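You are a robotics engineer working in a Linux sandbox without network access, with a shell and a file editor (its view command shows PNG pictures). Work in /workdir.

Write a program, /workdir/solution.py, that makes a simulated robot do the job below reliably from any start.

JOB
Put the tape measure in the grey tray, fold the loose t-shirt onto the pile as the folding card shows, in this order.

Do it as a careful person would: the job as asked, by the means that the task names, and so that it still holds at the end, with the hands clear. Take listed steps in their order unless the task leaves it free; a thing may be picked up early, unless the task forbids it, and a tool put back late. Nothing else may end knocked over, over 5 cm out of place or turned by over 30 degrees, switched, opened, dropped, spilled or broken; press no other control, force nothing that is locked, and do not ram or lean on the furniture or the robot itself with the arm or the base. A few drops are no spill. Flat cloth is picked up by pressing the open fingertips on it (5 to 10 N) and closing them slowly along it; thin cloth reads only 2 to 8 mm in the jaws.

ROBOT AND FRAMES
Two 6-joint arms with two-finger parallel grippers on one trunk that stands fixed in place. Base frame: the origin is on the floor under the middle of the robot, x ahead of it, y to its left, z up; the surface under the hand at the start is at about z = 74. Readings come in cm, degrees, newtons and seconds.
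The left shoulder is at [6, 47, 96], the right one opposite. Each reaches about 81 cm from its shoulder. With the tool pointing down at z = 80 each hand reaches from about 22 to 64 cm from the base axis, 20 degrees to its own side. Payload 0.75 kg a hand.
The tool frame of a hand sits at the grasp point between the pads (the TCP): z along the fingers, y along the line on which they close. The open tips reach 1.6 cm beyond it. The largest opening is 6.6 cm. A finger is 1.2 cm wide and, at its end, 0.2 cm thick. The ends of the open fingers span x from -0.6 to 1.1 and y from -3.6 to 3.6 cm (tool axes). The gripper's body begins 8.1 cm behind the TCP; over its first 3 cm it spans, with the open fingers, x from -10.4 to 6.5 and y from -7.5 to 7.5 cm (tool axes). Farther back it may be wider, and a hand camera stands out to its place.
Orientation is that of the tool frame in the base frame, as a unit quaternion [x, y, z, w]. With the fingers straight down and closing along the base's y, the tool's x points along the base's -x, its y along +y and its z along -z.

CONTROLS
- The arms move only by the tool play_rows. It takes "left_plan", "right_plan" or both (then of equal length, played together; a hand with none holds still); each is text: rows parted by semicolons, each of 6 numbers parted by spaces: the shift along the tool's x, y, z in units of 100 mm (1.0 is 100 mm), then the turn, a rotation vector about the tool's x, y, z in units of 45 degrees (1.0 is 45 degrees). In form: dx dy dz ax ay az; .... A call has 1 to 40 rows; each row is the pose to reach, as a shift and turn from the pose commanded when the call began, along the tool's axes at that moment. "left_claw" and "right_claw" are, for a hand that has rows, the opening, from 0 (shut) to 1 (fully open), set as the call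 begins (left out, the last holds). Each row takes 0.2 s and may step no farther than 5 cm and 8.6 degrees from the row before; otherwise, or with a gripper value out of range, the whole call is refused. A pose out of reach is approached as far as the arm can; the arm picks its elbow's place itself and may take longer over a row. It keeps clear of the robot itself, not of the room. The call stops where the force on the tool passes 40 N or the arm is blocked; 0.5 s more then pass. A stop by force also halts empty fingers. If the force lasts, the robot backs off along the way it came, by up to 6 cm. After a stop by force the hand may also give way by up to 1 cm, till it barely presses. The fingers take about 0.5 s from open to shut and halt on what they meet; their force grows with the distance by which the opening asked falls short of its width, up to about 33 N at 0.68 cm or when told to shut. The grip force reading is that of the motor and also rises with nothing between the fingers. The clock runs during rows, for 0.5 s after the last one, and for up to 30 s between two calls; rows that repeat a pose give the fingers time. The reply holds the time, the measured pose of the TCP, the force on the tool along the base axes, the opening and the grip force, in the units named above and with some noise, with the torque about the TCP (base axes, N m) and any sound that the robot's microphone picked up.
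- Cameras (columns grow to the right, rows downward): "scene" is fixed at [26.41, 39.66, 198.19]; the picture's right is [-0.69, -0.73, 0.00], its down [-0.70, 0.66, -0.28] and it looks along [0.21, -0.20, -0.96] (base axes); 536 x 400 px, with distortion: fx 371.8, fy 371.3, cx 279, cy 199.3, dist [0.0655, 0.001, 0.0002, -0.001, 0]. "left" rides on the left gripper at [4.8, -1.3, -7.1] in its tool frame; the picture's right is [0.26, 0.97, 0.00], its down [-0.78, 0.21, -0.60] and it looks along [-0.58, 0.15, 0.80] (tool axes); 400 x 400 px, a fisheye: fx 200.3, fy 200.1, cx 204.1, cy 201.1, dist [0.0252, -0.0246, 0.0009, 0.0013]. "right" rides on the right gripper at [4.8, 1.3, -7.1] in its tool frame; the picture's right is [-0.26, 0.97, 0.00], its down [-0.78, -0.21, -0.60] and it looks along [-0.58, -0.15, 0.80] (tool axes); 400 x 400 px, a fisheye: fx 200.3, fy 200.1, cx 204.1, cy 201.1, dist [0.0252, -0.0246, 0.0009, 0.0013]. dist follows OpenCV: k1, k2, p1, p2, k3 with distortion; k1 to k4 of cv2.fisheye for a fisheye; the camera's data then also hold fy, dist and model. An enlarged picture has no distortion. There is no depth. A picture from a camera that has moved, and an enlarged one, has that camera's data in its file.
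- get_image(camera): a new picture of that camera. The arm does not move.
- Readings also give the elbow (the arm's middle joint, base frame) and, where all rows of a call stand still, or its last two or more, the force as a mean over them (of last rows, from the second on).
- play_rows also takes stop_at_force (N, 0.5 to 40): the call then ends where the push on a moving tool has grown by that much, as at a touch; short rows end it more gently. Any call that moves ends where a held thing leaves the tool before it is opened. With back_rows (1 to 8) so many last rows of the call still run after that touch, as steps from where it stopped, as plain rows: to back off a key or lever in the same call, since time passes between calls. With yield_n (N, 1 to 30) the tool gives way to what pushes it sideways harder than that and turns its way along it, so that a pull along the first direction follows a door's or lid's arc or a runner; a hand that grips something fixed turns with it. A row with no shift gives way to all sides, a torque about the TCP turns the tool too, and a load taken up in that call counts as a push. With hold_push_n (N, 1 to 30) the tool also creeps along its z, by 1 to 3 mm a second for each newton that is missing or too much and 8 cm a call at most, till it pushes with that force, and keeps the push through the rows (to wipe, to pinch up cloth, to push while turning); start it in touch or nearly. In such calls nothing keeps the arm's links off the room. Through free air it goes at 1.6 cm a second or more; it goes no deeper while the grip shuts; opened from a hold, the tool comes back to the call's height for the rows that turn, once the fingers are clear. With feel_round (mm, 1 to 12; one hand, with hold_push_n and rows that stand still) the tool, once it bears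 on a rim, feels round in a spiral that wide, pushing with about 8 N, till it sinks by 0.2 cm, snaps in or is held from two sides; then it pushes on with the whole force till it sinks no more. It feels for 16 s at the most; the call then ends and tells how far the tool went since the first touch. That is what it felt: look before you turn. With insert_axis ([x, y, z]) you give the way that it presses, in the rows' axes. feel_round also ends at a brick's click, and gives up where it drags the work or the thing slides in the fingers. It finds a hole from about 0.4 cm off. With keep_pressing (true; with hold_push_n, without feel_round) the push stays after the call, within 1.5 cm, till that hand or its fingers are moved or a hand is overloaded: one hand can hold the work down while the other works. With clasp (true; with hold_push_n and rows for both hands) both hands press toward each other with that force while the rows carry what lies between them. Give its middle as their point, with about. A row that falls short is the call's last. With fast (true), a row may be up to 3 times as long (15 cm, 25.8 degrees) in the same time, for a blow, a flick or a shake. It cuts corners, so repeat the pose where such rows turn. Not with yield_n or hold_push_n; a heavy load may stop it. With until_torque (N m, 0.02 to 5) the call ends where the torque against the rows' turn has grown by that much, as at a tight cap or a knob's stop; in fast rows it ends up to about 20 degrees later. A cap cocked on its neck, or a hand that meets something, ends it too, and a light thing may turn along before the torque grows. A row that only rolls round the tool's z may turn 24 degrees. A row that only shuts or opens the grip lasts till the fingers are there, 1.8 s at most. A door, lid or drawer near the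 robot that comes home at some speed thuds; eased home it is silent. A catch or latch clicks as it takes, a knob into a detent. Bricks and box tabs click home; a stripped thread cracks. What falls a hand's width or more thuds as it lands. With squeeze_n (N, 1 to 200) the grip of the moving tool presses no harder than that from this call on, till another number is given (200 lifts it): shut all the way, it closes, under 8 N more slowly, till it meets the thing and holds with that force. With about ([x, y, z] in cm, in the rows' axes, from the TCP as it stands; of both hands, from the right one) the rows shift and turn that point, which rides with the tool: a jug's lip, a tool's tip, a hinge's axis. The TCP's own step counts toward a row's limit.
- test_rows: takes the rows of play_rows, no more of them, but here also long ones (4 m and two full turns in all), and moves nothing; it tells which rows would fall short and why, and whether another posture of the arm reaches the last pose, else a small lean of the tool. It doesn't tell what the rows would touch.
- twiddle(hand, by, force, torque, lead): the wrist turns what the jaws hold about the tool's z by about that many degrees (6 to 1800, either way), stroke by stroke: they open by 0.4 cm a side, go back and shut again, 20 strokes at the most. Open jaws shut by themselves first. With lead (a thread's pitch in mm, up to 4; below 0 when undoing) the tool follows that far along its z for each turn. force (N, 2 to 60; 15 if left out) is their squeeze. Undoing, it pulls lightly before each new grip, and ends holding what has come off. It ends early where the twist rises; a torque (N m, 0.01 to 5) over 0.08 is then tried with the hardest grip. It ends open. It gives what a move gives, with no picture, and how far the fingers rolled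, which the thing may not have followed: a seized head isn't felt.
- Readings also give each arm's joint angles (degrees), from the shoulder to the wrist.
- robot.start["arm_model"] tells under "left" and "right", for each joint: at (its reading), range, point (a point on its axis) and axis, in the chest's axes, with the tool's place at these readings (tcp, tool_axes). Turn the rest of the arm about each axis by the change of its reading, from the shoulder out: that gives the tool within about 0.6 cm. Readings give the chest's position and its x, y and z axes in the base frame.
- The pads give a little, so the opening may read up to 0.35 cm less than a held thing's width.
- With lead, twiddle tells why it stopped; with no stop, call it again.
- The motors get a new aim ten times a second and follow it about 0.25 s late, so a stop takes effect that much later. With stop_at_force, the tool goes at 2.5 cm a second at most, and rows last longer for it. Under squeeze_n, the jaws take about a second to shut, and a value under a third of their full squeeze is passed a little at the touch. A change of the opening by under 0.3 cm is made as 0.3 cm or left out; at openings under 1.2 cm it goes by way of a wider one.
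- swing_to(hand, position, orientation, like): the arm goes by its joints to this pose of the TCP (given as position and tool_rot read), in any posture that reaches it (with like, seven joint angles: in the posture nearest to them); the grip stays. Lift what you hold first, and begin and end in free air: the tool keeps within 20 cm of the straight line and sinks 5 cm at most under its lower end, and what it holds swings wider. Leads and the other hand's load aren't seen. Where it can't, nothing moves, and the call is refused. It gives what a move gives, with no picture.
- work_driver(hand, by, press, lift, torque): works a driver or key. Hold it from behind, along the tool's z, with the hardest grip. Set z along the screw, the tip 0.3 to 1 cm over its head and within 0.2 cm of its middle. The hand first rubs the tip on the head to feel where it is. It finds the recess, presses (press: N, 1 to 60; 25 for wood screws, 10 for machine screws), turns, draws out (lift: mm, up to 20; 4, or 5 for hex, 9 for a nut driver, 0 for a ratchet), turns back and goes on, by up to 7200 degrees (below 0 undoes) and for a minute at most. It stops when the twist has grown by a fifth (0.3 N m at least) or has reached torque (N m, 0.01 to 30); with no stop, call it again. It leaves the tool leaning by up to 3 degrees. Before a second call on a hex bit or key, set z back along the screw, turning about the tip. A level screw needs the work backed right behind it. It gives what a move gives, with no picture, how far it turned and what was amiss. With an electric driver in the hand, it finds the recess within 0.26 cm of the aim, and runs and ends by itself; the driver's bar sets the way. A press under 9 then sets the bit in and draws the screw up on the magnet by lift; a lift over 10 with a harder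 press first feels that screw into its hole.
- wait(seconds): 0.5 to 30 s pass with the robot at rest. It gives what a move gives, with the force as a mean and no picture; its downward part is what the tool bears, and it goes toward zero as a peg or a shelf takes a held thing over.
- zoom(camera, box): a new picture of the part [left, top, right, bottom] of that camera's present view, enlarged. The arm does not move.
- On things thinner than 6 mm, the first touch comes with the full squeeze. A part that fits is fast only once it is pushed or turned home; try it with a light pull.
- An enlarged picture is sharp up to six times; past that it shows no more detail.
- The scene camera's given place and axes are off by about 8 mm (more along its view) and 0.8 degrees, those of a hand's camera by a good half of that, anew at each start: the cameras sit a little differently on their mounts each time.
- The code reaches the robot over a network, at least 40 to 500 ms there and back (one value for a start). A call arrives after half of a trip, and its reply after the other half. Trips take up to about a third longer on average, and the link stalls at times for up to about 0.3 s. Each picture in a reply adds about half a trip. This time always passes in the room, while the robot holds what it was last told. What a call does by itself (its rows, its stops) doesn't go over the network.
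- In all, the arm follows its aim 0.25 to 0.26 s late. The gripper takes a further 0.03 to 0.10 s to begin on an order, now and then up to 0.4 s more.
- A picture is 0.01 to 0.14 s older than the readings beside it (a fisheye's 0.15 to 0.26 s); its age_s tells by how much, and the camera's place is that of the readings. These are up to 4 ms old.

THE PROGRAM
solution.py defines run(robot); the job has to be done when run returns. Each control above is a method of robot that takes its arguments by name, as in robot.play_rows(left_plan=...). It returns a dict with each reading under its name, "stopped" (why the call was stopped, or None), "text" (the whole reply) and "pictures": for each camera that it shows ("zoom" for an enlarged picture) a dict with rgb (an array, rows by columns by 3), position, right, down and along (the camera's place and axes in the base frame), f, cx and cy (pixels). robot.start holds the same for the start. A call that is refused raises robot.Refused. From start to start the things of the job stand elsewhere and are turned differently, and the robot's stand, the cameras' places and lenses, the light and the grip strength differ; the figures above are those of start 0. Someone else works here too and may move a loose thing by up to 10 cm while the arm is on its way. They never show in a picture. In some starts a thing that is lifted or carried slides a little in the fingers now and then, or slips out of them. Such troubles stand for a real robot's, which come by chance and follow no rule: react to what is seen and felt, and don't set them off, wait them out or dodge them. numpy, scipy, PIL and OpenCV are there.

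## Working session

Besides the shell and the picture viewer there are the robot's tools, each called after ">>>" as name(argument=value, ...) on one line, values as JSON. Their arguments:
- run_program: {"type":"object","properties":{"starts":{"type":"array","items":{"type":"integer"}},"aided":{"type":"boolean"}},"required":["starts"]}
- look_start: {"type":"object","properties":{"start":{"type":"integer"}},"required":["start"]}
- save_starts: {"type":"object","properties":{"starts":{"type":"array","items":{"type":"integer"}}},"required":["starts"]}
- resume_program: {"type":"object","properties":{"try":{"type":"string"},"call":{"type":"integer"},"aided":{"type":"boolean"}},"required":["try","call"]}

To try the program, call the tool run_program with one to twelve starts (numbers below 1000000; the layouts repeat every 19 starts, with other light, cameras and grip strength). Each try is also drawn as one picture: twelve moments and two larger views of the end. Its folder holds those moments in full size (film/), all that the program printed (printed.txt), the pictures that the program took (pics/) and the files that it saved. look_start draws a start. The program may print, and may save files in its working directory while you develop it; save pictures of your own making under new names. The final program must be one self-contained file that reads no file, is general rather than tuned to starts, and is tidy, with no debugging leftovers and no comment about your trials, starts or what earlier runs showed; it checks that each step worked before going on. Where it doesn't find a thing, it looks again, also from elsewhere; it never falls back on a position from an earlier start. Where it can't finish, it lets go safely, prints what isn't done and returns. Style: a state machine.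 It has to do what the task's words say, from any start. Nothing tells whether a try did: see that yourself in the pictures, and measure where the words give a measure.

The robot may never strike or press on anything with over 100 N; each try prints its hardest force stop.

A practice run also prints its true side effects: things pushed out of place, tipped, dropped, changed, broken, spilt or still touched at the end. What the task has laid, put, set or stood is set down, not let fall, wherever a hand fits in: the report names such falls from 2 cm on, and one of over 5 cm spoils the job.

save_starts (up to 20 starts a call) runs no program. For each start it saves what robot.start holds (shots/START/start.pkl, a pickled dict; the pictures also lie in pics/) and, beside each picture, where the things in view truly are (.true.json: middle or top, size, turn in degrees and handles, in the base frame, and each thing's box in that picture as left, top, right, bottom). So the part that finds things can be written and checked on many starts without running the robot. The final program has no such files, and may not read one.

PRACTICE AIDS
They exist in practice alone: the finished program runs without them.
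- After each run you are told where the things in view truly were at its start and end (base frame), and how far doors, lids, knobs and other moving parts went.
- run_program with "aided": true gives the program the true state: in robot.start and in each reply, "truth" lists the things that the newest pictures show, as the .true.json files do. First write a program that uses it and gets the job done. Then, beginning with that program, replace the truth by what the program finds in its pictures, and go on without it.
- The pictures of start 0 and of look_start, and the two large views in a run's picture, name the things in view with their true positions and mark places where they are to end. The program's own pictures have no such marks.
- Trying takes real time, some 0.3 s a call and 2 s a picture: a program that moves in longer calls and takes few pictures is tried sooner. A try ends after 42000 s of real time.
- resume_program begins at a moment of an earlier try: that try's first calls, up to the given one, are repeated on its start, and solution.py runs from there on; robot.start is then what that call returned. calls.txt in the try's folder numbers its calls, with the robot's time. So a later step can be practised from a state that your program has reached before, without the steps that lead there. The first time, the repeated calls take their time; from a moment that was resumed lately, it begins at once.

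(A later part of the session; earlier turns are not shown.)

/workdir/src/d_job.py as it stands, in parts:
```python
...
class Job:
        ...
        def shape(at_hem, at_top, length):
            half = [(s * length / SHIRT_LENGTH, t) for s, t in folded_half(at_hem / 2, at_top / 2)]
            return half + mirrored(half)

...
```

```bash
cd /workdir; for s in 31 32 33 34 35 36 37 38 39 40 41 42; do echo "#### $s"; grep -E '^  !|Error|GiveUp|^end|lying' runs/017_start$s/log.txt | grep -v 'dev limit.)' | cut -c1-110 | head -12; grep -E '^==' runs/017_start$s/log.txt | awk '{printf "%s ", substr($2,1,9)}' | cut -c20-; echo; sed -n '/^== stack/,/^== return/p' runs/017_start$s/log.txt | grep -E 'pressed|pinched|raised|laid' | cut -c1-150; done
```

```text
#### 31
  lying 0.0
<run_path>.GiveUp: dev limit
end 234.1 2762
 put_tape take_tape spread_fa fold_near swing_str swing_str fold_hem shift_pac shift_pac shift_pac fetch_pil fetch_pil stack stack stack 

  #131 pressed | l [30.4  3.  74.9] F[-5 12 16] w5.05 | r [ 28.1 -12.8  74.8] F[ -6 -11  20] w5.05
  #141 pressed | l [28.5  1.8 75. ] F[-4 10 16] w5.03 | r [ 28.2 -13.1  74.8] F[ -8 -11  23] w5.05
  #151 pressed | l [28.7  1.6 75. ] F[-6 14 18] w5.02 | r [ 28.5 -12.9  74.8] F[-6 -9 22] w5.05
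#### 32
  lying 0.0
  ! #64 play_rows stopped in row 1 (right hand): the force on the tool passed its limit at 43 N (the readings 
  ! #99 play_rows stopped in row 3 (left hand): the force on the tool passed its limit at 40 N (the readings a
  ! #146 play_rows stopped in row 1 (right hand): the force on the tool passed its limit at 47 N (the readings
  ! #156 play_rows stopped in row 1 (right hand): the force on the tool passed its limit at 46 N (the readings
  ! #198 play_rows None left hand out of reach, approached as far as the arm can: row 5 (row 5: the arm would 
  ! #199 play_rows None left hand out of reach, approached as far as the arm can: row 1 (row 1: the arm would 
  ! #200 play_rows None left hand out of reach, approached as far as the arm can: row 1 (row 1: the arm would 
  ! #201 play_rows None left hand out of reach, approached as far as the arm can: row 1 (row 1: the arm would 
  ! #203 play_rows None left hand out of reach, approached as far as the arm can: row 1 (row 1: the arm would 
  ! #206 play_rows None left hand out of reach, approached as far as the arm can: row 5 (row 5: the arm would 
  ! #207 play_rows None left hand out of reach, approached as far as the arm can: row 1 (row 1: the arm would 
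 put_tape take_tape spread_fa fold_near fold_near swing_str swing_str fold_hem fold_hem shift_pac shift_pac fetch_pil fetch_pil stack stack stack return_pi return_pi return_pi return_pi 

  #145 pressed | l [30.4  2.9 74.7] F[-7 14 17] w5.07 | r [ 28.1 -11.5  74.5] F[-5 -8 22] w5.06
  #155 pressed | l [29.3  1.9 74.7] F[-3  8 14] w5.02 | r [ 28.  -12.3  74.5] F[-4 -8 20] w5.12
  #165 pressed | l [28.4  2.  74.7] F[-5  9 14] w5.09 | r [ 27.3 -12.2  74.5] F[ -7 -10  19] w5.12
  #167 pinched {l:-9.7 r:-11.1} | l [29.   1.7 74.9] F[ 1  2 10] w0.45 | r [ 27.8 -11.8  74.6] F[-1 -3 10] w0.19
  #171 raised | l [32.7  2.9 80.1] F[-1  1 -3] w0.44 | r [ 32.1 -12.1  80.4] F[-1  0 -4] w0.19
  #182 laid | l [46.9 24.9 80.5] F[-10   4   2] w0.44 | r [41.9 12.  79.3] F[ 9 10 -3] w0.18
#### 33
  ! #42 play_rows None right hand out of reach, approached as far as the arm can: row 2 (row 2: the arm would 
  lying 0.0
end 220.7 2641
 put_tape take_tape spread_fa fold_near swing_str swing_str fold_hem shift_pac shift_pac fetch_pil fetch_pil stack return_pi return_pi 

  #122 pressed | l [31.1  1.6 74.8] F[-5 11 18] w6.05 | r [ 30.5 -12.6  75. ] F[-5 -8 16] w6.05
  #123 pinched {l:-10.2 r:-11.0} | l [31.2  1.1 74.7] F[-3  3 10] w0.67 | r [ 30.7 -12.4  75. ] F[-2 -5  9] w0.41
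  #127 raised | l [35.8  1.8 80.9] F[-5  7  1] w0.48 | r [ 34.8 -12.5  80.8] F[-2 -1 -2] w0.38
  #138 laid | l [46.4 23.9 80.4] F[-14   5   1] w0.48 | r [41.9 11.5 80.3] F[2 1 3] w0.36
#### 34
  lying 2.6
  ! #143 play_rows None right hand out of reach, approached as far as the arm can: row 1 (row 1: joint 6 at it
  ! #145 play_rows None right hand out of reach, approached as far as the arm can: row 2 (row 2: joint 6 at it
  ! #147 play_rows None right hand out of reach, approached as far as the arm can: row 1 (row 1: joint 6 at it
  ! #154 play_rows None right hand out of reach, approached as far as the arm can: row 2 (row 2: joint 6 at it
  ! #156 play_rows None right hand out of reach, approached as far as the arm can: row 2 (row 2: joint 6 at it
  ! #158 play_rows None right hand out of reach, approached as far as the arm can: row 1 (row 1: joint 6 at it
<run_path>.GiveUp: dev limit
end 245.1 2937
 put_tape take_tape spread_fa fold_near swing_str swing_str fold_hem shift_pac shift_pac shift_pac fetch_pil fetch_pil stack stack stack 

  #133 pressed | l [30.6  3.1 75.8] F[-6 12  7] w6.03 | r [ 29.  -12.2  75.5] F[-6 -8 18] w6.03
  #144 pressed | l [31.3  2.4 75.9] F[-7 13 12] w6.02 | r [ 28.3 -13.   76.4] F[-3 -4  3] w6.0
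  #155 pressed | l [30.8  2.5 75.9] F[-11  18  18] w6.09 | r [ 28.2 -12.5  76.1] F[-1 -1  2] w6.0
#### 35
  lying 0.0
<run_path>.GiveUp: dev limit
end 287.4 3198
 put_tape take_tape spread_fa fold_near swing_str swing_str fold_hem shift_pac shift_pac fetch_pil fetch_pil stack return_pi return_pi return_pi return_pi 

  #122 pressed | l [31.1  3.1 74.9] F[-8 14 19] w4.08 | r [ 29.  -13.1  74.8] F[ -5 -10  18] w4.1
  #123 pinched {l:-9.7 r:-11.5} | l [31.5  2.8 75. ] F[-2  2 10] w0.38 | r [ 29.3 -12.8  74.7] F[-3 -3 12] w0.32
  #127 raised | l [35.8  2.5 81. ] F[-5  7  2] w0.35 | r [ 33.9 -12.7  80.6] F[-2 -2 -2] w0.3
  #138 laid | l [47.9 24.5 80.4] F[-8  2  1] w0.35 | r [42.7 10.9 80. ] F[-9 -8  3] w0.3
#### 36
  ! #42 play_rows None right hand out of reach, approached as far as the arm can: row 2 (row 2: the arm would 
  lying 0.0
<run_path>.GiveUp: dev limit
end 229.4 2758
 put_tape take_tape spread_fa fold_near swing_str swing_str fold_hem shift_pac shift_pac fetch_pil fetch_pil stack stack stack 

  #124 pressed | l [29.9  3.7 74.8] F[-10  15  21] w6.6 | r [ 27.9 -12.2  75.2] F[-4 -6 15] w6.6
  #135 pressed | l [30.8  3.  74.8] F[-9 15 17] w6.6 | r [ 27.6 -12.2  75.2] F[-5 -9 15] w6.6
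  #146 pressed | l [31.6  2.8 74.9] F[-3  6 13] w6.6 | r [ 28.1 -12.   75.2] F[ -6 -10  16] w6.6
#### 37
  ! #44 play_rows stopped in row 1 (right hand): the force on the tool passed its limit at 40 N (the readings 
  lying 1.0
end 244.2 3067
 put_tape take_tape spread_fa spread_fa fold_near swing_str swing_str fold_hem shift_pac shift_pac fetch_pil fetch_pil stack return_pi return_pi 

  #132 pressed | l [32.5  2.6 75. ] F[-8 13 17] w5.09 | r [ 32.2 -13.1  75.1] F[-6 -8 19] w5.06
  #134 pinched {l:-8.0 r:8.9} | l [32.7  0.  75.1] F[-4  8  8] w0.87 | r [ 32.3 -10.8  75.1] F[-4 -6  7] w0.61
  #138 raised | l [34.4  0.4 80.2] F[ 5 -7 -6] w0.82 | r [ 34.4 -10.8  80.8] F[ 5  4 -5] w0.56
  #149 laid | l [52.7 22.8 80.3] F[-8  1  3] w0.74 | r [50.  11.9 80.4] F[4 4 0] w0.51
#### 38
  lying 0.0
  ! #157 play_rows None left hand out of reach, approached as far as the arm can: row 13 (row 13: joint 6 at i
  ! #158 play_rows None left hand out of reach, approached as far as the arm can: row 2 (row 2: joint 6 at its
  ! #159 play_rows None left hand out of reach, approached as far as the arm can: row 3 (row 3: joint 6 at its
  ! #160 play_rows None left hand out of reach, approached as far as the arm can: row 2 (row 2: joint 6 at its
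  ! #162 play_rows None left hand out of reach, approached as far as the arm can: row 1 (row 1: joint 6 at its
end 267.6 3075
 put_tape take_tape spread_fa fold_near swing_str swing_str fold_hem shift_pac shift_pac fetch_pil fetch_pil stack return_pi return_pi return_pi 

  #124 pressed | l [33.1  4.6 75.7] F[-8 12 13] w5.05 | r [ 33.2 -13.9  75.4] F[ -7 -11  19] w5.02
  #126 pinched {l:-10.6 r:9.4} | l [33.4  1.8 75.4] F[-3  4  5] w0.43 | r [ 33.2 -11.5  75.4] F[-2 -3  4] w0.35
  #130 raised | l [35.3  2.8 80.7] F[ 5 -6 -6] w0.43 | r [ 35.5 -11.5  81.2] F[ 6  3 -4] w0.35
  #141 laid | l [53.  25.8 80.3] F[-7  0  2] w0.35 | r [49.2 11.8 80.6] F[-3 -3  4] w0.35
#### 39
  ! #42 play_rows None right hand out of reach, approached as far as the arm can: row 2 (row 2: the arm would 
  lying 0.0
  ! #63 play_rows stopped in row 1 (left hand): the force on the tool passed its limit at 52 N (the readings a
  ! #73 play_rows stopped in row 1 (left hand): the force on the tool passed its limit at 54 N (the readings a
  ! #83 play_rows stopped in row 1 (right hand): the force on the tool passed its limit at 46 N (the readings 
<run_path>.GiveUp: dev limit
end 135.5 1082
 put_tape take_tape spread_fa fold_near fold_near fold_near 

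#### 40
  ! #44 play_rows None right hand out of reach, approached as far as the arm can: row 2 (row 2: joint 2 at its
  lying 3.1
  ! #64 play_rows stopped in row 1 (right hand): the force on the tool passed its limit at 44 N (the readings 
  ! #74 play_rows stopped in row 1 (right hand): the force on the tool passed its limit at 45 N (the readings 
end 316.4 3593
 put_tape take_tape spread_fa fold_near fold_near fold_near swing_str swing_str fold_hem shift_pac shift_pac fetch_pil fetch_pil stack return_pi return_pi return_pi 

  #144 pressed | l [33.5  2.8 74.8] F[-7 12 16] w5.08 | r [ 33.  -12.6  74.9] F[-5 -6 17] w5.06
  #146 pinched {l:-8.9 r:9.1} | l [33.6  1.  74.9] F[-5  8  9] w0.75 | r [ 33.3 -11.2  75.1] F[-3 -5 10] w0.7
  #150 raised | l [35.3  0.7 80.1] F[ 5 -6 -6] w0.7 | r [ 35.  -10.7  80.5] F[ 5  3 -4] w0.66
  #161 laid | l [52.1 23.5 80.4] F[-5  0  3] w0.68 | r [49.1 12.7 80.6] F[0 0 2] w0.66
#### 41
  lying 0.0
  ! #112 play_rows stopped in row 4 (left hand): the force on the tool passed its limit at 40 N (the readings 
end 269.1 3082
 put_tape take_tape spread_fa fold_near swing_str swing_str fold_hem shift_pac shift_pac fetch_pil fetch_pil stack return_pi return_pi 

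  #123 pressed | l [32.7  3.9 75. ] F[-7 14 18] w5.02 | r [ 33.1 -13.1  75. ] F[ -9 -11  19] w4.97
  #125 pinched {l:-10.2 r:9.2} | l [32.7  1.9 74.7] F[-3  4  6] w0.44 | r [ 33.  -11.   74.7] F[-3 -3  8] w0.39
  #129 raised | l [34.9  1.8 80.5] F[ 5 -7 -6] w0.42 | r [ 35.6 -11.   80.7] F[ 5  4 -5] w0.39
  #140 laid | l [52.5 25.  80.4] F[-10   1   3] w0.39 | r [49.2 12.9 79.8] F[ 3  7 -4] w0.39
#### 42
  ! #43 play_rows None right hand out of reach, approached as far as the arm can: row 2 (row 2: joint 2 at its
  ! #44 play_rows None right hand out of reach, approached as far as the arm can: row 2 (row 2: joint 2 at its
  lying 0.0
  ! #78 play_rows None right hand out of reach, approached as far as the arm can: row 3 (row 3: joint 2 at its
end 239.0 3063
 put_tape take_tape spread_fa fold_near swing_str swing_str fold_hem shift_pac shift_pac fetch_pil fetch_pil stack stack return_pi return_pi 

  #125 pressed | l [30.6  4.  74.8] F[-7 11 15] w5.12 | r [ 28.9 -13.2  74.9] F[-4 -7 18] w5.08
  #136 pressed | l [32.4  2.4 74.8] F[-6  8 14] w5.08 | r [ 28.8 -14.2  74.9] F[-4 -7 13] w5.05
  #138 pinched {l:-7.7 r:-11.0} | l [32.7  2.2 74.6] F[-3  5  9] w0.34 | r [ 29.  -13.9  74.9] F[-2 -4  9] w0.19
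  #142 raised | l [36.8  1.8 81.2] F[-6  8  1] w0.31 | r [ 33.  -13.5  80.8] F[-2 -2 -3] w0.17
  #153 laid | l [46.8 25.4 80.4] F[-9  3  1] w0.27 | r [40.6 11.6 79.7] F[7 8 0] w0.1
```

```bash
cd /workdir; C=12 python3 dev/top.py 017 fold_near_side,swing_strip 26 68 -20 36 75 2.8; cp /tmp/m.png /tmp/m1.png; python3 dev/top.py 017 fold_hem,shift_packet,stack 18 68 -19 10 75.5 5.2; python3 - <<'E'
import cv2,numpy as np
a=cv2.imread('/tmp/m1.png'); b=cv2.imread('/tmp/m.png'); w=max(a.shape[1],b.shape[1])
f=lambda i:np.pad(i,((0,0),(0,w-i.shape[1]),(0,0)))
cv2.imwrite('/tmp/m.png',np.vstack([f(a),f(b)]))
E
```

```text
(no output)
```

View /tmp/m.png

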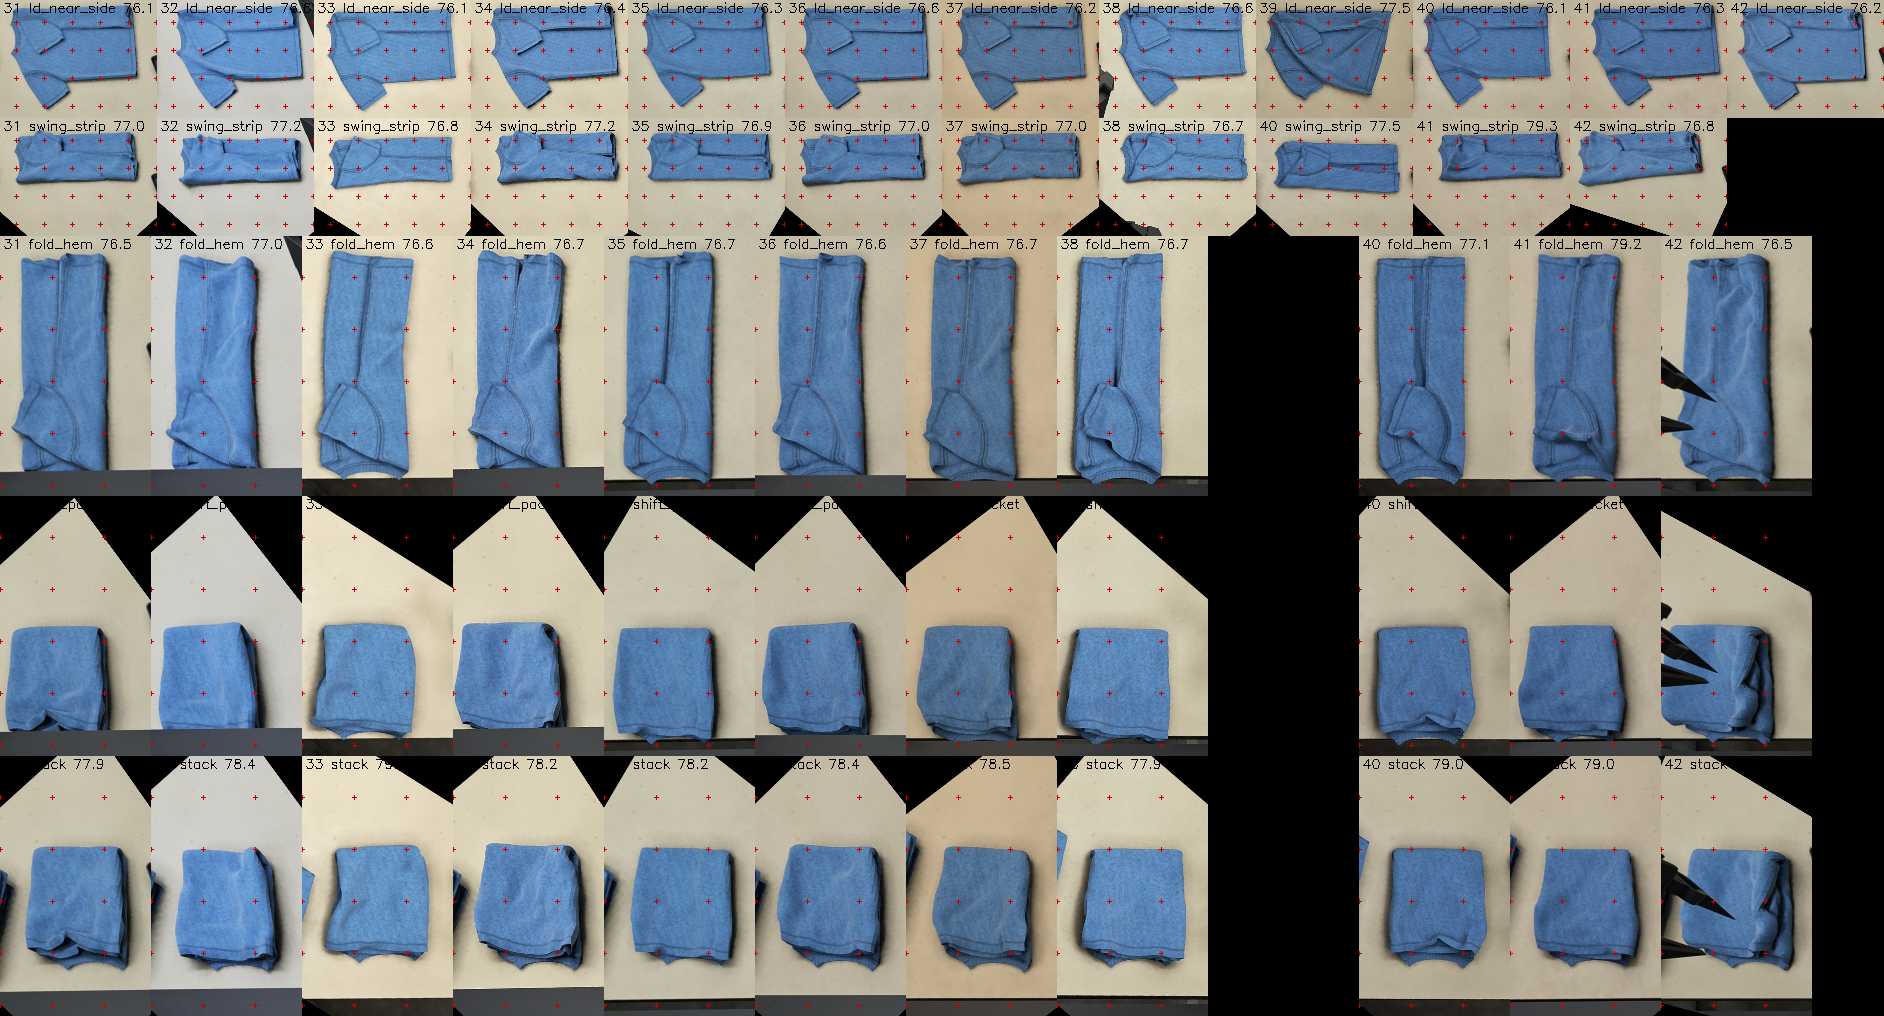

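```bash
cd /workdir && C=5 python3 dev/top.py 017 return_pile 24 60 3 37 80 10; cat src/d_job.py
```

```text
# --------------------------------------------------------------------- job

class Job:
    """The state machine: each state does one step and returns the next state."""

    # The hands' poses over the shirt's middle for calibrating: ahead, aside, heading, slope, roll.
    VIEWS = [(-10, 12, 0, 0, 0), (-4, 14, -120, 0, 0), (-3, 12, -90, 45, -90), (-3, 12, -80, 45, 90)]
    # The right hand's places and headings for looking at the tape measure and the tray.
    SURVEYS = [((40, -22, 107), 0), ((38, -14, 104), 40), ((44, -30, 104), -15)]

    CREASE = 10.0      # the side folds' distance from the shirt's middle line
    STRIP_WIDTH = 18.5
    HEM_PINCH = (6.6, 5.5, 5, 8)
    CORNER_PINCH = (4.5, 3.0, 4, 40)
    LANDING = (20.5, 30.0)
    HEM_SHORT = 0.0
    PACKET_PINCH = (5.0, 3.2, 15, 15)
    TOUCH_DOWN, END_TILT, FOLLOW = -2.5, 35, 1.0
    SLOW = False
    PILE_X = 37

    def __init__(self, robot):
        self.arms = Arms(robot)
        self.eye = Eye(self.arms)
        self.tries = {}
        self.tape = self.tray = self.pile = self.home = None
        self.shirt = None
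        self.strip_size = PILE_WIDTH, PILE_WIDTH, SHIRT_LENGTH - 1

    def run(self):
        state = self.calibrate
        while state is not None:
            self.tries[state.__name__] = self.tries.get(state.__name__, 0) + 1
            if self.tries[state.__name__] > 5:
                raise GiveUp(f"{state.__name__} keeps failing")
            state = self.enter(state)

    def enter(self, state):
        return state()

    def note(self, *args):
        pass

    # ---- handling cloth

    def holding(self, least=0.07):
        return all(least < self.arms.opening(h) < 2.0 for h in HANDS)

    def hover(self, poses, opening, clearance=0.8):
        """Bring the open hands down from above to just short of their poses."""
        arms = self.arms
        arms.travel({h: (tip + UP * 7, tool) for h, (tip, tool) in poses.items()}, opening=opening)
        for height, step in ((clearance + 1.5, 3.0), (clearance, 1.0)):
            arms.play({h: [(tip + UP * height, tool)] for h, (tip, tool) in poses.items()}, step=step)

    def press(self, hands, **push):
        """Press the fingertips down; a jolt may end that early, so it is tried twice."""
        return self.arms.stay(hands, 4, **push) or self.arms.stay(hands, 4, **push)

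    def astride(self, hand, edge, inward, opening, bite, tilt, roll=90, lean=0):
        """A pose with one fingertip bite inside the cloth's edge and the other outside, lower by tilt."""
        tip = edge + toward(inward) * (bite - opening / 2) + UP * np.sin(np.radians(tilt)) * opening / 2
        return self.arms.level(hand, tip, inward, tilt, roll, lean)

    def pinch(self, poses, opening, follow=None):
        """Press the open fingertips on the cloth and close them along it."""
        arms = self.arms
        self.hover(poses, opening)
        push = dict(hold_push_n=7, insert_axis=arms.downward(poses))
        if not self.press(poses, **push):
            return False
        self.note("pressed")
        if follow is None and not self.SLOW:
            return arms.stay(poses, opening=0, **push) and self.holding()
        follow = follow or dict.fromkeys(poses, 0)
        done = arms.play({h: [(arms.tip(h) + follow[h] * u, arms.rotation(h)) for u in (.4, .75, 1, 1, 1)] for h in poses},
                         opening=0, squeeze_n=25, **push)
        return done and arms.stay(poses, opening=0, squeeze_n=200) and self.holding()

    def scoop(self, edges, headings, rolls, slope=45, opening=3.0, depth=3.0):
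        """Slide one finger of each hand so deep under an edge, along its heading, and close."""
        arms, starts, ends = self.arms, {}, {}
        for h, edge in edges.items():
            tool = pointing(headings[h], slope, rolls[h])
            finger = tool.apply([0, opening / 2 + 0.1, 0])
            middle = edge + finger * np.sign(finger[2])
            ends[h], tool = arms.reaching(h, middle + toward(headings[h]) * depth, tool)
            starts[h] = middle - toward(headings[h]) * 1.8, tool
        self.hover(starts, opening, 0.4)
        return (self.press(edges, hold_push_n=5)
                and arms.play({h: [(at(end, arms.tip(h)[2]), arms.rotation(h))] for h, end in ends.items()},
                              step=1.0, hold_push_n=5)
                and arms.stay(edges, opening=0) and self.holding())

    def let_go(self, outward, opening=1.8, distance=4.5, rise=2.0):
        """Open a little, draw the fingers out along those headings and lift the hands."""
        arms = self.arms
        arms.stay(outward, opening=opening)
        arms.move({h: [(arms.tip(h) + toward(heading) * distance + UP * height, arms.rotation(h))
                       for height in (rise, 9)] for h, heading in outward.items()}, step=3.0)

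    def put_back(self, poses, state):
        """Take what the hands hold back to where they gripped it, and let it go."""
        self.arms.move({h: [(tip + UP * 0.8, tool)] for h, (tip, tool) in poses.items()}, step=2.0)
        self.arms.stay(poses, opening=4.0)
        self.arms.shift({h: UP * 8 for h in poses}, step=3.0)
        return state

    def slide(self, start, goal, spots, height, push, opening=5.0, detour=0.0):
        """Press on spots of a thing that lies in the frame start and slide it to goal; returns where it got."""
        arms, pivot = self.arms, np.mean(list(spots.values()), 0)
        swing = wrap(goal.heading - start.heading)
        shares = np.linspace(0, 1, 4 + int(abs(swing) / 10))
        frames = []
        for u in shares:
            middle = start.point(*pivot) * (1 - u) + goal.point(*pivot) * u + detour * np.sin(np.pi * u)
            heading = start.heading + swing * u
            frames.append(Frame(middle - Frame(UP, heading).point(*pivot), heading))
        ways = {}
        for h, spot in spots.items():
            reaches = np.array([frame.point(*spot) - arms.shoulder[h] for frame in frames])
            strain = np.clip(np.linalg.norm(reaches[:, :2], axis=1) - 56, 0.01, None)
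            across = heading_of(reaches.T) + 90 - swing * shares
            closing = np.average(across, weights=strain) + swing * shares
            ways[h] = [arms.level(h, frame.point(*spot, height), c) for frame, c in zip(frames, closing)]
        self.hover({h: way[0] for h, way in ways.items()}, opening)
        if self.press(spots, hold_push_n=push):
            arms.play({h: [(at(tip, arms.tip(h)[2]), tool) for tip, tool in way[1:]] for h, way in ways.items()},
                      step=1.7, swing=6, hold_push_n=push)
        self.note("slid")
        reached = min(frames, key=lambda frame: sum(np.linalg.norm(frame.point(*spot) - at(arms.tip(h), TABLE))
                                                    for h, spot in spots.items()))
        arms.shift({h: UP * 8 for h in spots}, step=3.0)
        return reached

    def rolling(self, tips, headings, slope, motion):
        """For each hand, the roll to grip with and the sense that turns the cloth over toward motion."""
        senses = {h: np.sign(toward(headings[h]) @ toward(motion + 90)) for h in HANDS}
        return {h: self.arms.first_roll(h, tips[h], headings[h], slope, senses[h]) for h in HANDS}, senses

    def carry(self, ways, step=3.0, exactly=False):
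        """Take both hands through their poses; a second move makes up for the joints' lag."""
        arms = self.arms
        ways = {h: arms.unwound(h, [arms.reaching(h, *pose) for pose in ways[h]]) for h in HANDS}
        arms.play(ways, step=step, swing=12, fast=True)
        if exactly:
            arms.play({h: way[-1:] for h, way in ways.items()}, step=1.5)

    def cloth_share(self, hand, polygon):
        """How much of a stretch of table a hand's camera sees covered with cloth."""
        plan = Plan(self.eye.from_hand(hand), FLAT_CLOTH)
        return plan.cloth[plan.mask(polygon)].mean()

    def pile_outline(self):
        return self.pile.polygon(rectangle(PILE_LENGTH + 2, PILE_WIDTH + 1.5))

    # ---- getting ready

    def calibrate(self):
        """Look at the spread shirt with every camera, to learn how cameras and arms are off."""
        self.see_spread_shirt()
        shots = [("scene", self.eye.latest, None)]
        middle = self.shirt.point(SHIRT_LENGTH / 2, 0, 14)
        for ahead, aside, heading, slope, roll in self.VIEWS:
            self.arms.travel({h: (middle + vec(ahead, side * aside, 0), pointing(side * heading, slope, side * roll))
                              for h, side in SIDE.items()})
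            self.arms.stay(HANDS)
            shots += [(h, *self.eye.shot(h)) for h in HANDS]
        misfit = self.eye.calibrate(self.shirt, shots)
        self.note("calibrated", misfit)
        return self.take_tape if misfit < 0.45 else self.calibrate

    # ---- the tape measure

    def see_tape_and_tray(self):
        tape = tray = None
        for tip, heading in self.SURVEYS:
            self.arms.travel({"right": (vec(*tip), pointing(heading))}, opening=OPEN)
            picture = self.eye.from_hand("right")
            tape, tray = find_tape(picture) if tape is None else tape, tray or find_tray(picture)
            if tape is not None and tray:
                break
        corner = area(22, 66, -46, 2)
        self.tape = self.eye.find("the tape measure", find_tape, corner) if tape is None else tape
        self.tray = tray or self.eye.find("the tray", find_tray, corner)

    def take_tape(self):
        arms = self.arms
        self.see_tape_and_tray()
        if (abs(self.tray.local(self.tape)) < (vec(*TRAY_SIZE) - TAPE_WIDTH) / 2 + 0.4).all():
            return self.spread_face_down
        tool = pointing(wrap(2 * (heading_of(self.tray.origin - self.tape) - 40)) / 2 + 40)
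        self.hover({"right": arms.reaching("right", self.tape + UP * 2, tool)}, OPEN)
        near = find_tape(self.eye.from_hand("right"))
        self.note("near", near, self.tape)
        if near is None or np.linalg.norm(near - self.tape) > 1.5:
            return self.back_off(self.take_tape)
        arms.move({"right": [(near + UP * 0.6, tool)]}, step=0.8, stop_at_force=12)
        if arms.tip("right")[2] > TABLE + 1.5:
            return self.back_off(self.take_tape)
        arms.stay(["right"], opening=0)
        if not self.has_tape():
            return self.back_off(self.take_tape)
        return self.put_tape

    def has_tape(self):
        return abs(self.arms.opening("right") - TAPE_WIDTH) < 0.6

    def back_off(self, state):
        self.arms.stay(["right"], opening=OPEN)
        self.arms.shift({"right": UP * 9})
        return state

    def put_tape(self):
        """Carry the tape just above the tray's rim and set it down inside."""
        arms = self.arms
        grip, tool = arms.tip("right"), arms.rotation("right")
        heading = heading_of(tool.apply([-1, 0, 0]))
        turned = pointing(heading + wrap(2 * (self.tray.heading + 90 - heading)) / 2)
        carry, floor = grip[2] + TRAY_HEIGHT + 1.3, grip[2] + TRAY_FLOOR
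        arms.move({"right": [(at(grip, carry), tool)]}, step=1.5)
        arms.move({"right": [(at(grip, carry), tool), (at(self.tray.origin, carry), turned)]}, step=2.5)
        self.note("carried")
        if not self.has_tape():
            return self.back_off(self.take_tape)
        arms.move({"right": [(at(self.tray.origin, carry - 0.9), turned)]}, step=1.0)
        arms.move({"right": [(at(self.tray.origin, floor), turned)]}, step=0.8, stop_at_force=10)
        self.note("lowered", floor)
        if arms.tip("right")[2] > floor + 1.0 and self.has_tape():
            arms.move({"right": [(at(self.tray.origin, carry), turned), (at(grip, carry), tool)]}, step=2.5)
            arms.move({"right": [(grip, tool)]}, step=1.0)
        arms.stay(["right"], opening=TAPE_WIDTH + 1.0)
        arms.shift({"right": UP * 9})
        return self.take_tape

    # ---- the shirt

    def see_spread_shirt(self):
        def finder(picture):
            shirt = find_spread_shirt(picture)
            pile = shirt and find_block(picture, PILE_HEIGHT, 300, 700, [shirt.polygon(whole_shirt())])
            return pile and (shirt, Frame(pile[0].origin, wrap(4 * pile[0].heading) / 4))

        self.shirt, self.pile = self.eye.find("the shirt or the pile", finder, area(22, 74, -18, 62))

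    def lane(self):
        """Where the shirt's middle goes when it lies crosswise between the tray and the pile."""
        tray = self.tray.polygon(rectangle(*TRAY_SIZE))[:, 1].max()
        pile = self.pile.polygon(rectangle(PILE_LENGTH, PILE_WIDTH))[:, 1].min()
        return min(max(6.6, tray + 28), pile - 25)

    def spread_face_down(self):
        """Lift the shirt by the line of its first side fold and lay it face down, crosswise."""
        arms = self.arms
        self.see_spread_shirt()
        shirt, top = self.shirt, shoulder_line(self.CREASE) - 1.8
        opening, bite, tilt, yaw = self.HEM_PINCH
        poses = {"left": arms.level("left", shirt.point(top, self.CREASE), shirt.heading + 90),
                 "right": self.astride("right", shirt.point(0, self.CREASE), shirt.heading + yaw, opening, bite, tilt, -90)}
        if not self.pinch(poses, (4.0, opening)):
            return self.put_back(poses, self.spread_face_down)
        self.note("pinched")
        left, right = arms.tip("left"), arms.tip("right")
        arms.shift({"left": UP * 4, "right": UP * 7 + toward(shirt.heading) * 5}, step=3.0)
        self.note("raised")
        lying = self.cloth_share("right", shirt.polygon([(2, 6), (4, 6), (4, 11), (2, 11)]))
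        self.note("lying", lying * 100)
        if not self.holding() or lying > 0.5:
            return self.put_back(poses, self.spread_face_down)
        span, y = np.linalg.norm(left - right), self.lane()

        def carry(*stations, step):
            self.carry({h: [(at(place + toward(heading) * SIDE[h] * span / 2, TABLE + height),
                             pointing(heading) if h == "left" else pointing(heading, slope, -90))
                            for place, height, heading, slope in stations] for h in HANDS}, step)

        near, touch = self.LANDING
        carry(((left + right) / 2 + vec(-3, -4, 0), 17, shirt.heading + 6, 20), (vec(38, y + 4, 0), 33, 40, 30),
              (vec(28, y, 0), 39, 78, 35), (vec(near, y, 0), 39, 90, 35), step=4.5)
        self.note("hanging")
        carry(*[(vec(x, y, 0), height, 90, 35) for x, height in
                ((near + 0.5, touch + 1), (31, touch - 0.5), (41, 22), (55, 10), (59, 4.5), (63, 2.5))], step=3.2)
        self.note("laid")
        self.let_go({"left": 60, "right": -90}, 2.0, 3.0, 3.0)
        self.shirt = Frame(vec(58, y - 21.5), 92)
        return self.fold_near_side

    def see_cloth(self, height, shape, sizes):
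        """Fit an outline to the shirt near where it was left: sizes, misfit, edge points."""
        def finder(picture):
            found = find_block(picture, height, 250, 2000, [self.pile_outline()], corners.mean(0))
            return found and found[2]

        corners = self.shirt.polygon(shape(*sizes))
        (x0, y0), (x1, y1) = corners.min(0) - 4, corners.max(0) + 4
        points = self.eye.find("the shirt", finder, area(x0, x1, y0, y1))
        self.shirt, sizes, misfit = fit_outline(points, shape, self.shirt, sizes)
        self.note("seen", self.shirt.origin, self.shirt.heading, sizes, misfit)
        return sizes, misfit, completed(self.shirt.local(points), np.array(shape(*sizes)))

    def fold_near_side(self):
        arms = self.arms
        far, misfit, edge = self.see_cloth(1.2, lambda *far: SHIRT_HALF + mirrored(folded_half(*far)), (8.0, 9.0))
        shirt = self.shirt

        def corner(outward):
            reach = edge @ outward
            return edge[reach > reach.max() - 0.3].mean(0)

        opening, bite, tilt, slant = self.CORNER_PINCH
        headings, slants = {"left": shirt.heading - 158, "right": shirt.heading}, {"left": 0, "right": slant}
        edges = {"left": shirt.point(*corner((0.25, 0.97)) + (1.5, -2.4)),
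                 "right": shirt.point(*corner((-0.7, 0.7)) + (0, -0.4))}
        rolls, senses = self.rolling(edges, headings, 40, shirt.heading - 90)
        poses = {"left": self.astride("left", edges["left"], headings["left"], opening, 2.4, 2, rolls["left"]),
                 "right": self.astride("right", edges["right"], shirt.heading - slant, opening, bite, tilt, rolls["right"])}
        if not self.pinch(poses, opening):
            return self.put_back(poses, self.fold_near_side)
        grips = {h: shirt.local(poses[h][0]) for h in HANDS}
        self.note("pinched", grips)
        self.carry({h: [(shirt.point(*grips[h] - (0, inward), height),
                         pointing(headings[h], slope, rolls[h] + senses[h] * slants[h]))
                        for inward, height, slope in ((0, 3.5, 15), (0.5, 5, 40))] for h in HANDS}, step=2.0)
        self.note("raised")
        if not self.holding():
            return self.put_back(poses, self.fold_near_side)
        ways = {h: [] for h in HANDS}
        for h in HANDS:
            s, t = grips[h]
            crease = np.clip(self.STRIP_WIDTH - np.interp(s, (0, SHIRT_LENGTH), far), 8.2, 11.0) + 0.4
            radius = t - crease
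            for u in np.arange(2, 9) / 8:
                height = max(0.75 * radius * np.sin(np.pi * u), 5.0 - 2.6 * u)
                heading = headings[h] + u * wrap(shirt.heading + 90 + 90 * SIDE[h] - headings[h])
                ways[h].append((shirt.point(s, crease + radius * np.cos(np.pi * u), height),
                                pointing(heading, 40, rolls[h] + senses[h] * (slants[h] + (172 - slants[h]) * u))))
        self.carry(ways)
        self.note("folded")
        self.let_go({"left": shirt.heading, "right": shirt.heading + 180})
        return self.swing_strip

    def see_strip(self):
        def shape(at_hem, at_top, length):
            half = [(s * length / SHIRT_LENGTH, t) for s, t in folded_half(at_hem / 2, at_top / 2)]
            return half + mirrored(half)

        self.strip_size, misfit, edge = self.see_cloth(2.0, shape, self.strip_size)
        return edge

    def swing_strip(self):
        """Turn the strip so that it lies between the hands with the collar nearest."""
        self.see_strip()
        goal = Frame(vec(64.5, -2.5), 180)
        if abs(wrap(self.shirt.heading - goal.heading)) < 12 and abs(self.shirt.origin - goal.origin).max() < 3.5:
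            return self.fold_hem
        detour = vec(0, self.lane() - 2.6, 0)
        self.shirt = self.slide(self.shirt, goal, {"left": (29, -4.5), "right": (10, 4.5)}, 0.8, 4, detour=detour)
        return self.swing_strip

    def fold_hem(self):
        arms = self.arms
        edge, strip = self.see_strip(), self.shirt
        sides = {h: -SIDE[h] * crossing(edge, (3.5, 0), -90 * SIDE[h]) for h in HANDS}
        edges = {h: strip.point(3.5, sides[h]) for h in HANDS}
        headings = {h: strip.heading - 180 - 70 * SIDE[h] for h in HANDS}
        rolls, senses = self.rolling(edges, headings, 45, strip.heading)
        gripped = self.scoop(edges, headings, rolls)
        self.note("scooped", sides)
        held = {h: strip.local(arms.tip(h)) + (0, -SIDE[h] * 1.6) for h in HANDS}
        if gripped:
            arms.move({h: [(strip.point(*held[h], 4), arms.rotation(h))] for h in HANDS}, step=2.0)
        if not self.holding():
            arms.move({h: [(strip.point(*held[h], 2), arms.rotation(h))] for h in HANDS}, step=2.0)
            self.let_go({h: headings[h] + 180 for h in HANDS}, 3.0)
            return self.fold_hem
        length, ways = self.strip_size[2], {h: [] for h in HANDS}
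        for h, (s, t) in held.items():
            way = length - self.HEM_SHORT - 2 * s
            for share, height, slope, roll in ((.13, 7.5, 48, 25), (.3, 13, 56, 55), (.5, 16, 60, 90), (.72, 14.5, 58, 120),
                                               (.89, 9.5, 52, 152), (1, 4.2, 48, 178)):
                heading = strip.heading - 180 + SIDE[h] * (-70 - 40 * share)
                ways[h].append((strip.point(s + way * share, t, height), pointing(heading, slope, rolls[h] + senses[h] * roll)))
        self.carry(ways, exactly=True)
        self.note("folded")
        self.let_go({h: strip.heading - 110 * SIDE[h] for h in HANDS})
        self.shirt = Frame(strip.point(length - 10.4, 0), strip.heading)
        return self.shift_packet

    def see_pile(self, height=PILE_HEIGHT, leave_out=()):
        """Look for the pile near where it was left; returns its size."""
        near = self.pile.origin
        frame, size, points = self.eye.find(
            "the pile", lambda picture: find_block(picture, height, 300, 900, leave_out, near), around(near, 19))
        heading = self.pile.heading + wrap(4 * (frame.heading - self.pile.heading)) / 4
        self.pile, size, misfit = fit_outline(points, folded_shirt, Frame(frame.origin, heading), (21.5, 19))
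        self.note("pile", self.pile.origin, self.pile.heading, size, misfit)
        return size

    def see_packet(self):
        return self.see_cloth(3.0, folded_shirt, (20.5, 18.5))

    def shift_packet(self):
        """Slide the folded shirt off the table's edge, so that the hands fit round its collar end."""
        self.see_packet()
        goal = Frame(vec(41, -5), 180)
        if abs(wrap(self.shirt.heading - goal.heading)) < 10 and abs(self.shirt.origin - goal.origin).max() < 2.0:
            return self.fetch_pile
        self.shirt = self.slide(self.shirt, goal, {"right": (-4, 0)}, 1.2, 5, OPEN)
        return self.shift_packet

    def fetch_pile(self):
        """Slide the pile next to the folded shirt, where both hands reach it."""
        packet = self.shirt.polygon(folded_shirt(21.5, 19.5))
        self.see_pile(leave_out=[packet])
        self.home = self.home or self.pile
        goal = Frame(vec(self.PILE_X, packet[:, 1].max() + 14), -15)
        if abs(self.pile.origin - goal.origin).max() < 2.0 and abs(self.pile.heading - goal.heading) < 10:
            return self.stack
        self.pile = self.slide(self.pile, goal, {"left": (1, 0)}, PILE_HEIGHT, 10, OPEN)
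        return self.fetch_pile

    def stack(self):
        """Take the folded shirt by its shoulders and lay it on the pile, turned over."""
        arms, pile = self.arms, self.pile
        size, misfit, edge = self.see_packet()
        packet = Frame(self.shirt.origin, self.shirt.heading - 180)
        opening, bite, tilt, yaw = self.PACKET_PINCH
        aside = size[1] / 2 - 2.0 + bite * np.sin(np.radians(yaw)) * 0.7
        ends = {h: -crossing(-edge, (0, SIDE[h] * (size[1] / 2 - 2.0)), 180) for h in HANDS}
        poses = {h: self.astride(h, packet.point(ends[h], SIDE[h] * aside), packet.heading - SIDE[h] * yaw,
                                 opening, bite, tilt, -90 * SIDE[h], 12) for h in HANDS}
        if not self.pinch(poses, opening):
            return self.put_back(poses, self.stack)
        self.note("pinched", ends)
        aside -= (bite - 0.5) * np.sin(np.radians(yaw))

        def carry(*stations, exactly=False):
            self.carry({h: [arms.level(h, frame.point(s + ends[h] - end, SIDE[h] * aside, height),
                                       frame.heading - SIDE[h] * yaw * max(slope, 0) / tilt, slope, -90 * SIDE[h], 12)
                            for frame, s, height, slope in stations] for h in HANDS}, 2.6, exactly)

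        end = np.mean(list(ends.values()))
        carry((packet, end + 2, 4, tilt), (packet, end + 6, 8, tilt / 3))
        self.note("raised")
        if not self.holding():
            return self.put_back(poses, self.stack)
        last = -end - bite
        hang, first = PILE_HEIGHT + size[0] / 2 + last + 1.0, self.TOUCH_DOWN - size[0] / 2
        carry((packet, end + 7, 16, 0), (packet, end + 5, hang + 3, 0))
        self.note("hanging")
        carry((pile, first, hang + 2.5, 0))
        self.note("over")
        way = [(pile, first + (last + 0.3 - first) * u, hang + (PILE_HEIGHT + 2.2 - hang) * w, -self.END_TILT * w)
               for u, w in ((0.03, 0.02), (.35, .17), (.65, .42), (.88, .75), (1, 1))]
        carry(*way, exactly=True)
        self.note("laid")
        self.let_go(dict.fromkeys(HANDS, pile.heading), 3.0, 4.5, 0.5)
        return self.return_pile

    def return_pile(self):
        self.see_pile(PILE_HEIGHT + 3.5)
        way, swing = self.pile.local(self.home.origin), wrap(self.home.heading - self.pile.heading)
        if np.linalg.norm(way) < 2.5 and abs(swing) < 15:
            return None
        self.push_pile(way, swing)
        return self.return_pile

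    def push_pile(self, way, swing):
        """Push the pile by the foot of one side, with open fingers, as far along way as that side allows."""
        arms, start = self.arms, self.pile
        slant = heading_of(way) - swing / 2
        normal = 90 * round(slant / 90)
        depth, breadth = np.roll(vec(PILE_LENGTH, PILE_WIDTH) / 2, round(normal / 90))
        slant, length = np.clip(slant - normal, -28, 28), max(np.linalg.norm(way), abs(swing) / 8)
        offset = -(PILE_DRAG ** 2 * np.radians(swing) / length / np.cos(np.radians(slant))
                   + depth * np.tan(np.radians(slant)))
        spot = Frame(vec(PILE_OFFSET, 0), normal).point(-depth - 0.8, np.clip(offset, 5 - breadth, breadth - 5))
        way = toward(start.heading + normal + slant + swing / 2) * length

        def pose(share, back=0.0, height=1.2):
            frame = Frame(start.origin + way * share, start.heading + swing * share)
            tip = frame.point(*spot[:2], height) - toward(frame.heading + normal) * back
            tool = pointing(frame.heading + normal, 15)
            return arms.reaching("left", tip, tool, tool.apply([0, 1, 0]))

        self.hover({"left": pose(0, 3.2)}, OPEN, 0.0)
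        arms.play({"left": [pose(share) for share in np.linspace(0, 1, 5)]}, step=1.7)
        self.note("pushed")
        arms.play({"left": [pose(1, 3), pose(1, 4, 12)]}, step=3.0)
        self.pile = Frame(start.origin + way, start.heading + swing)
```

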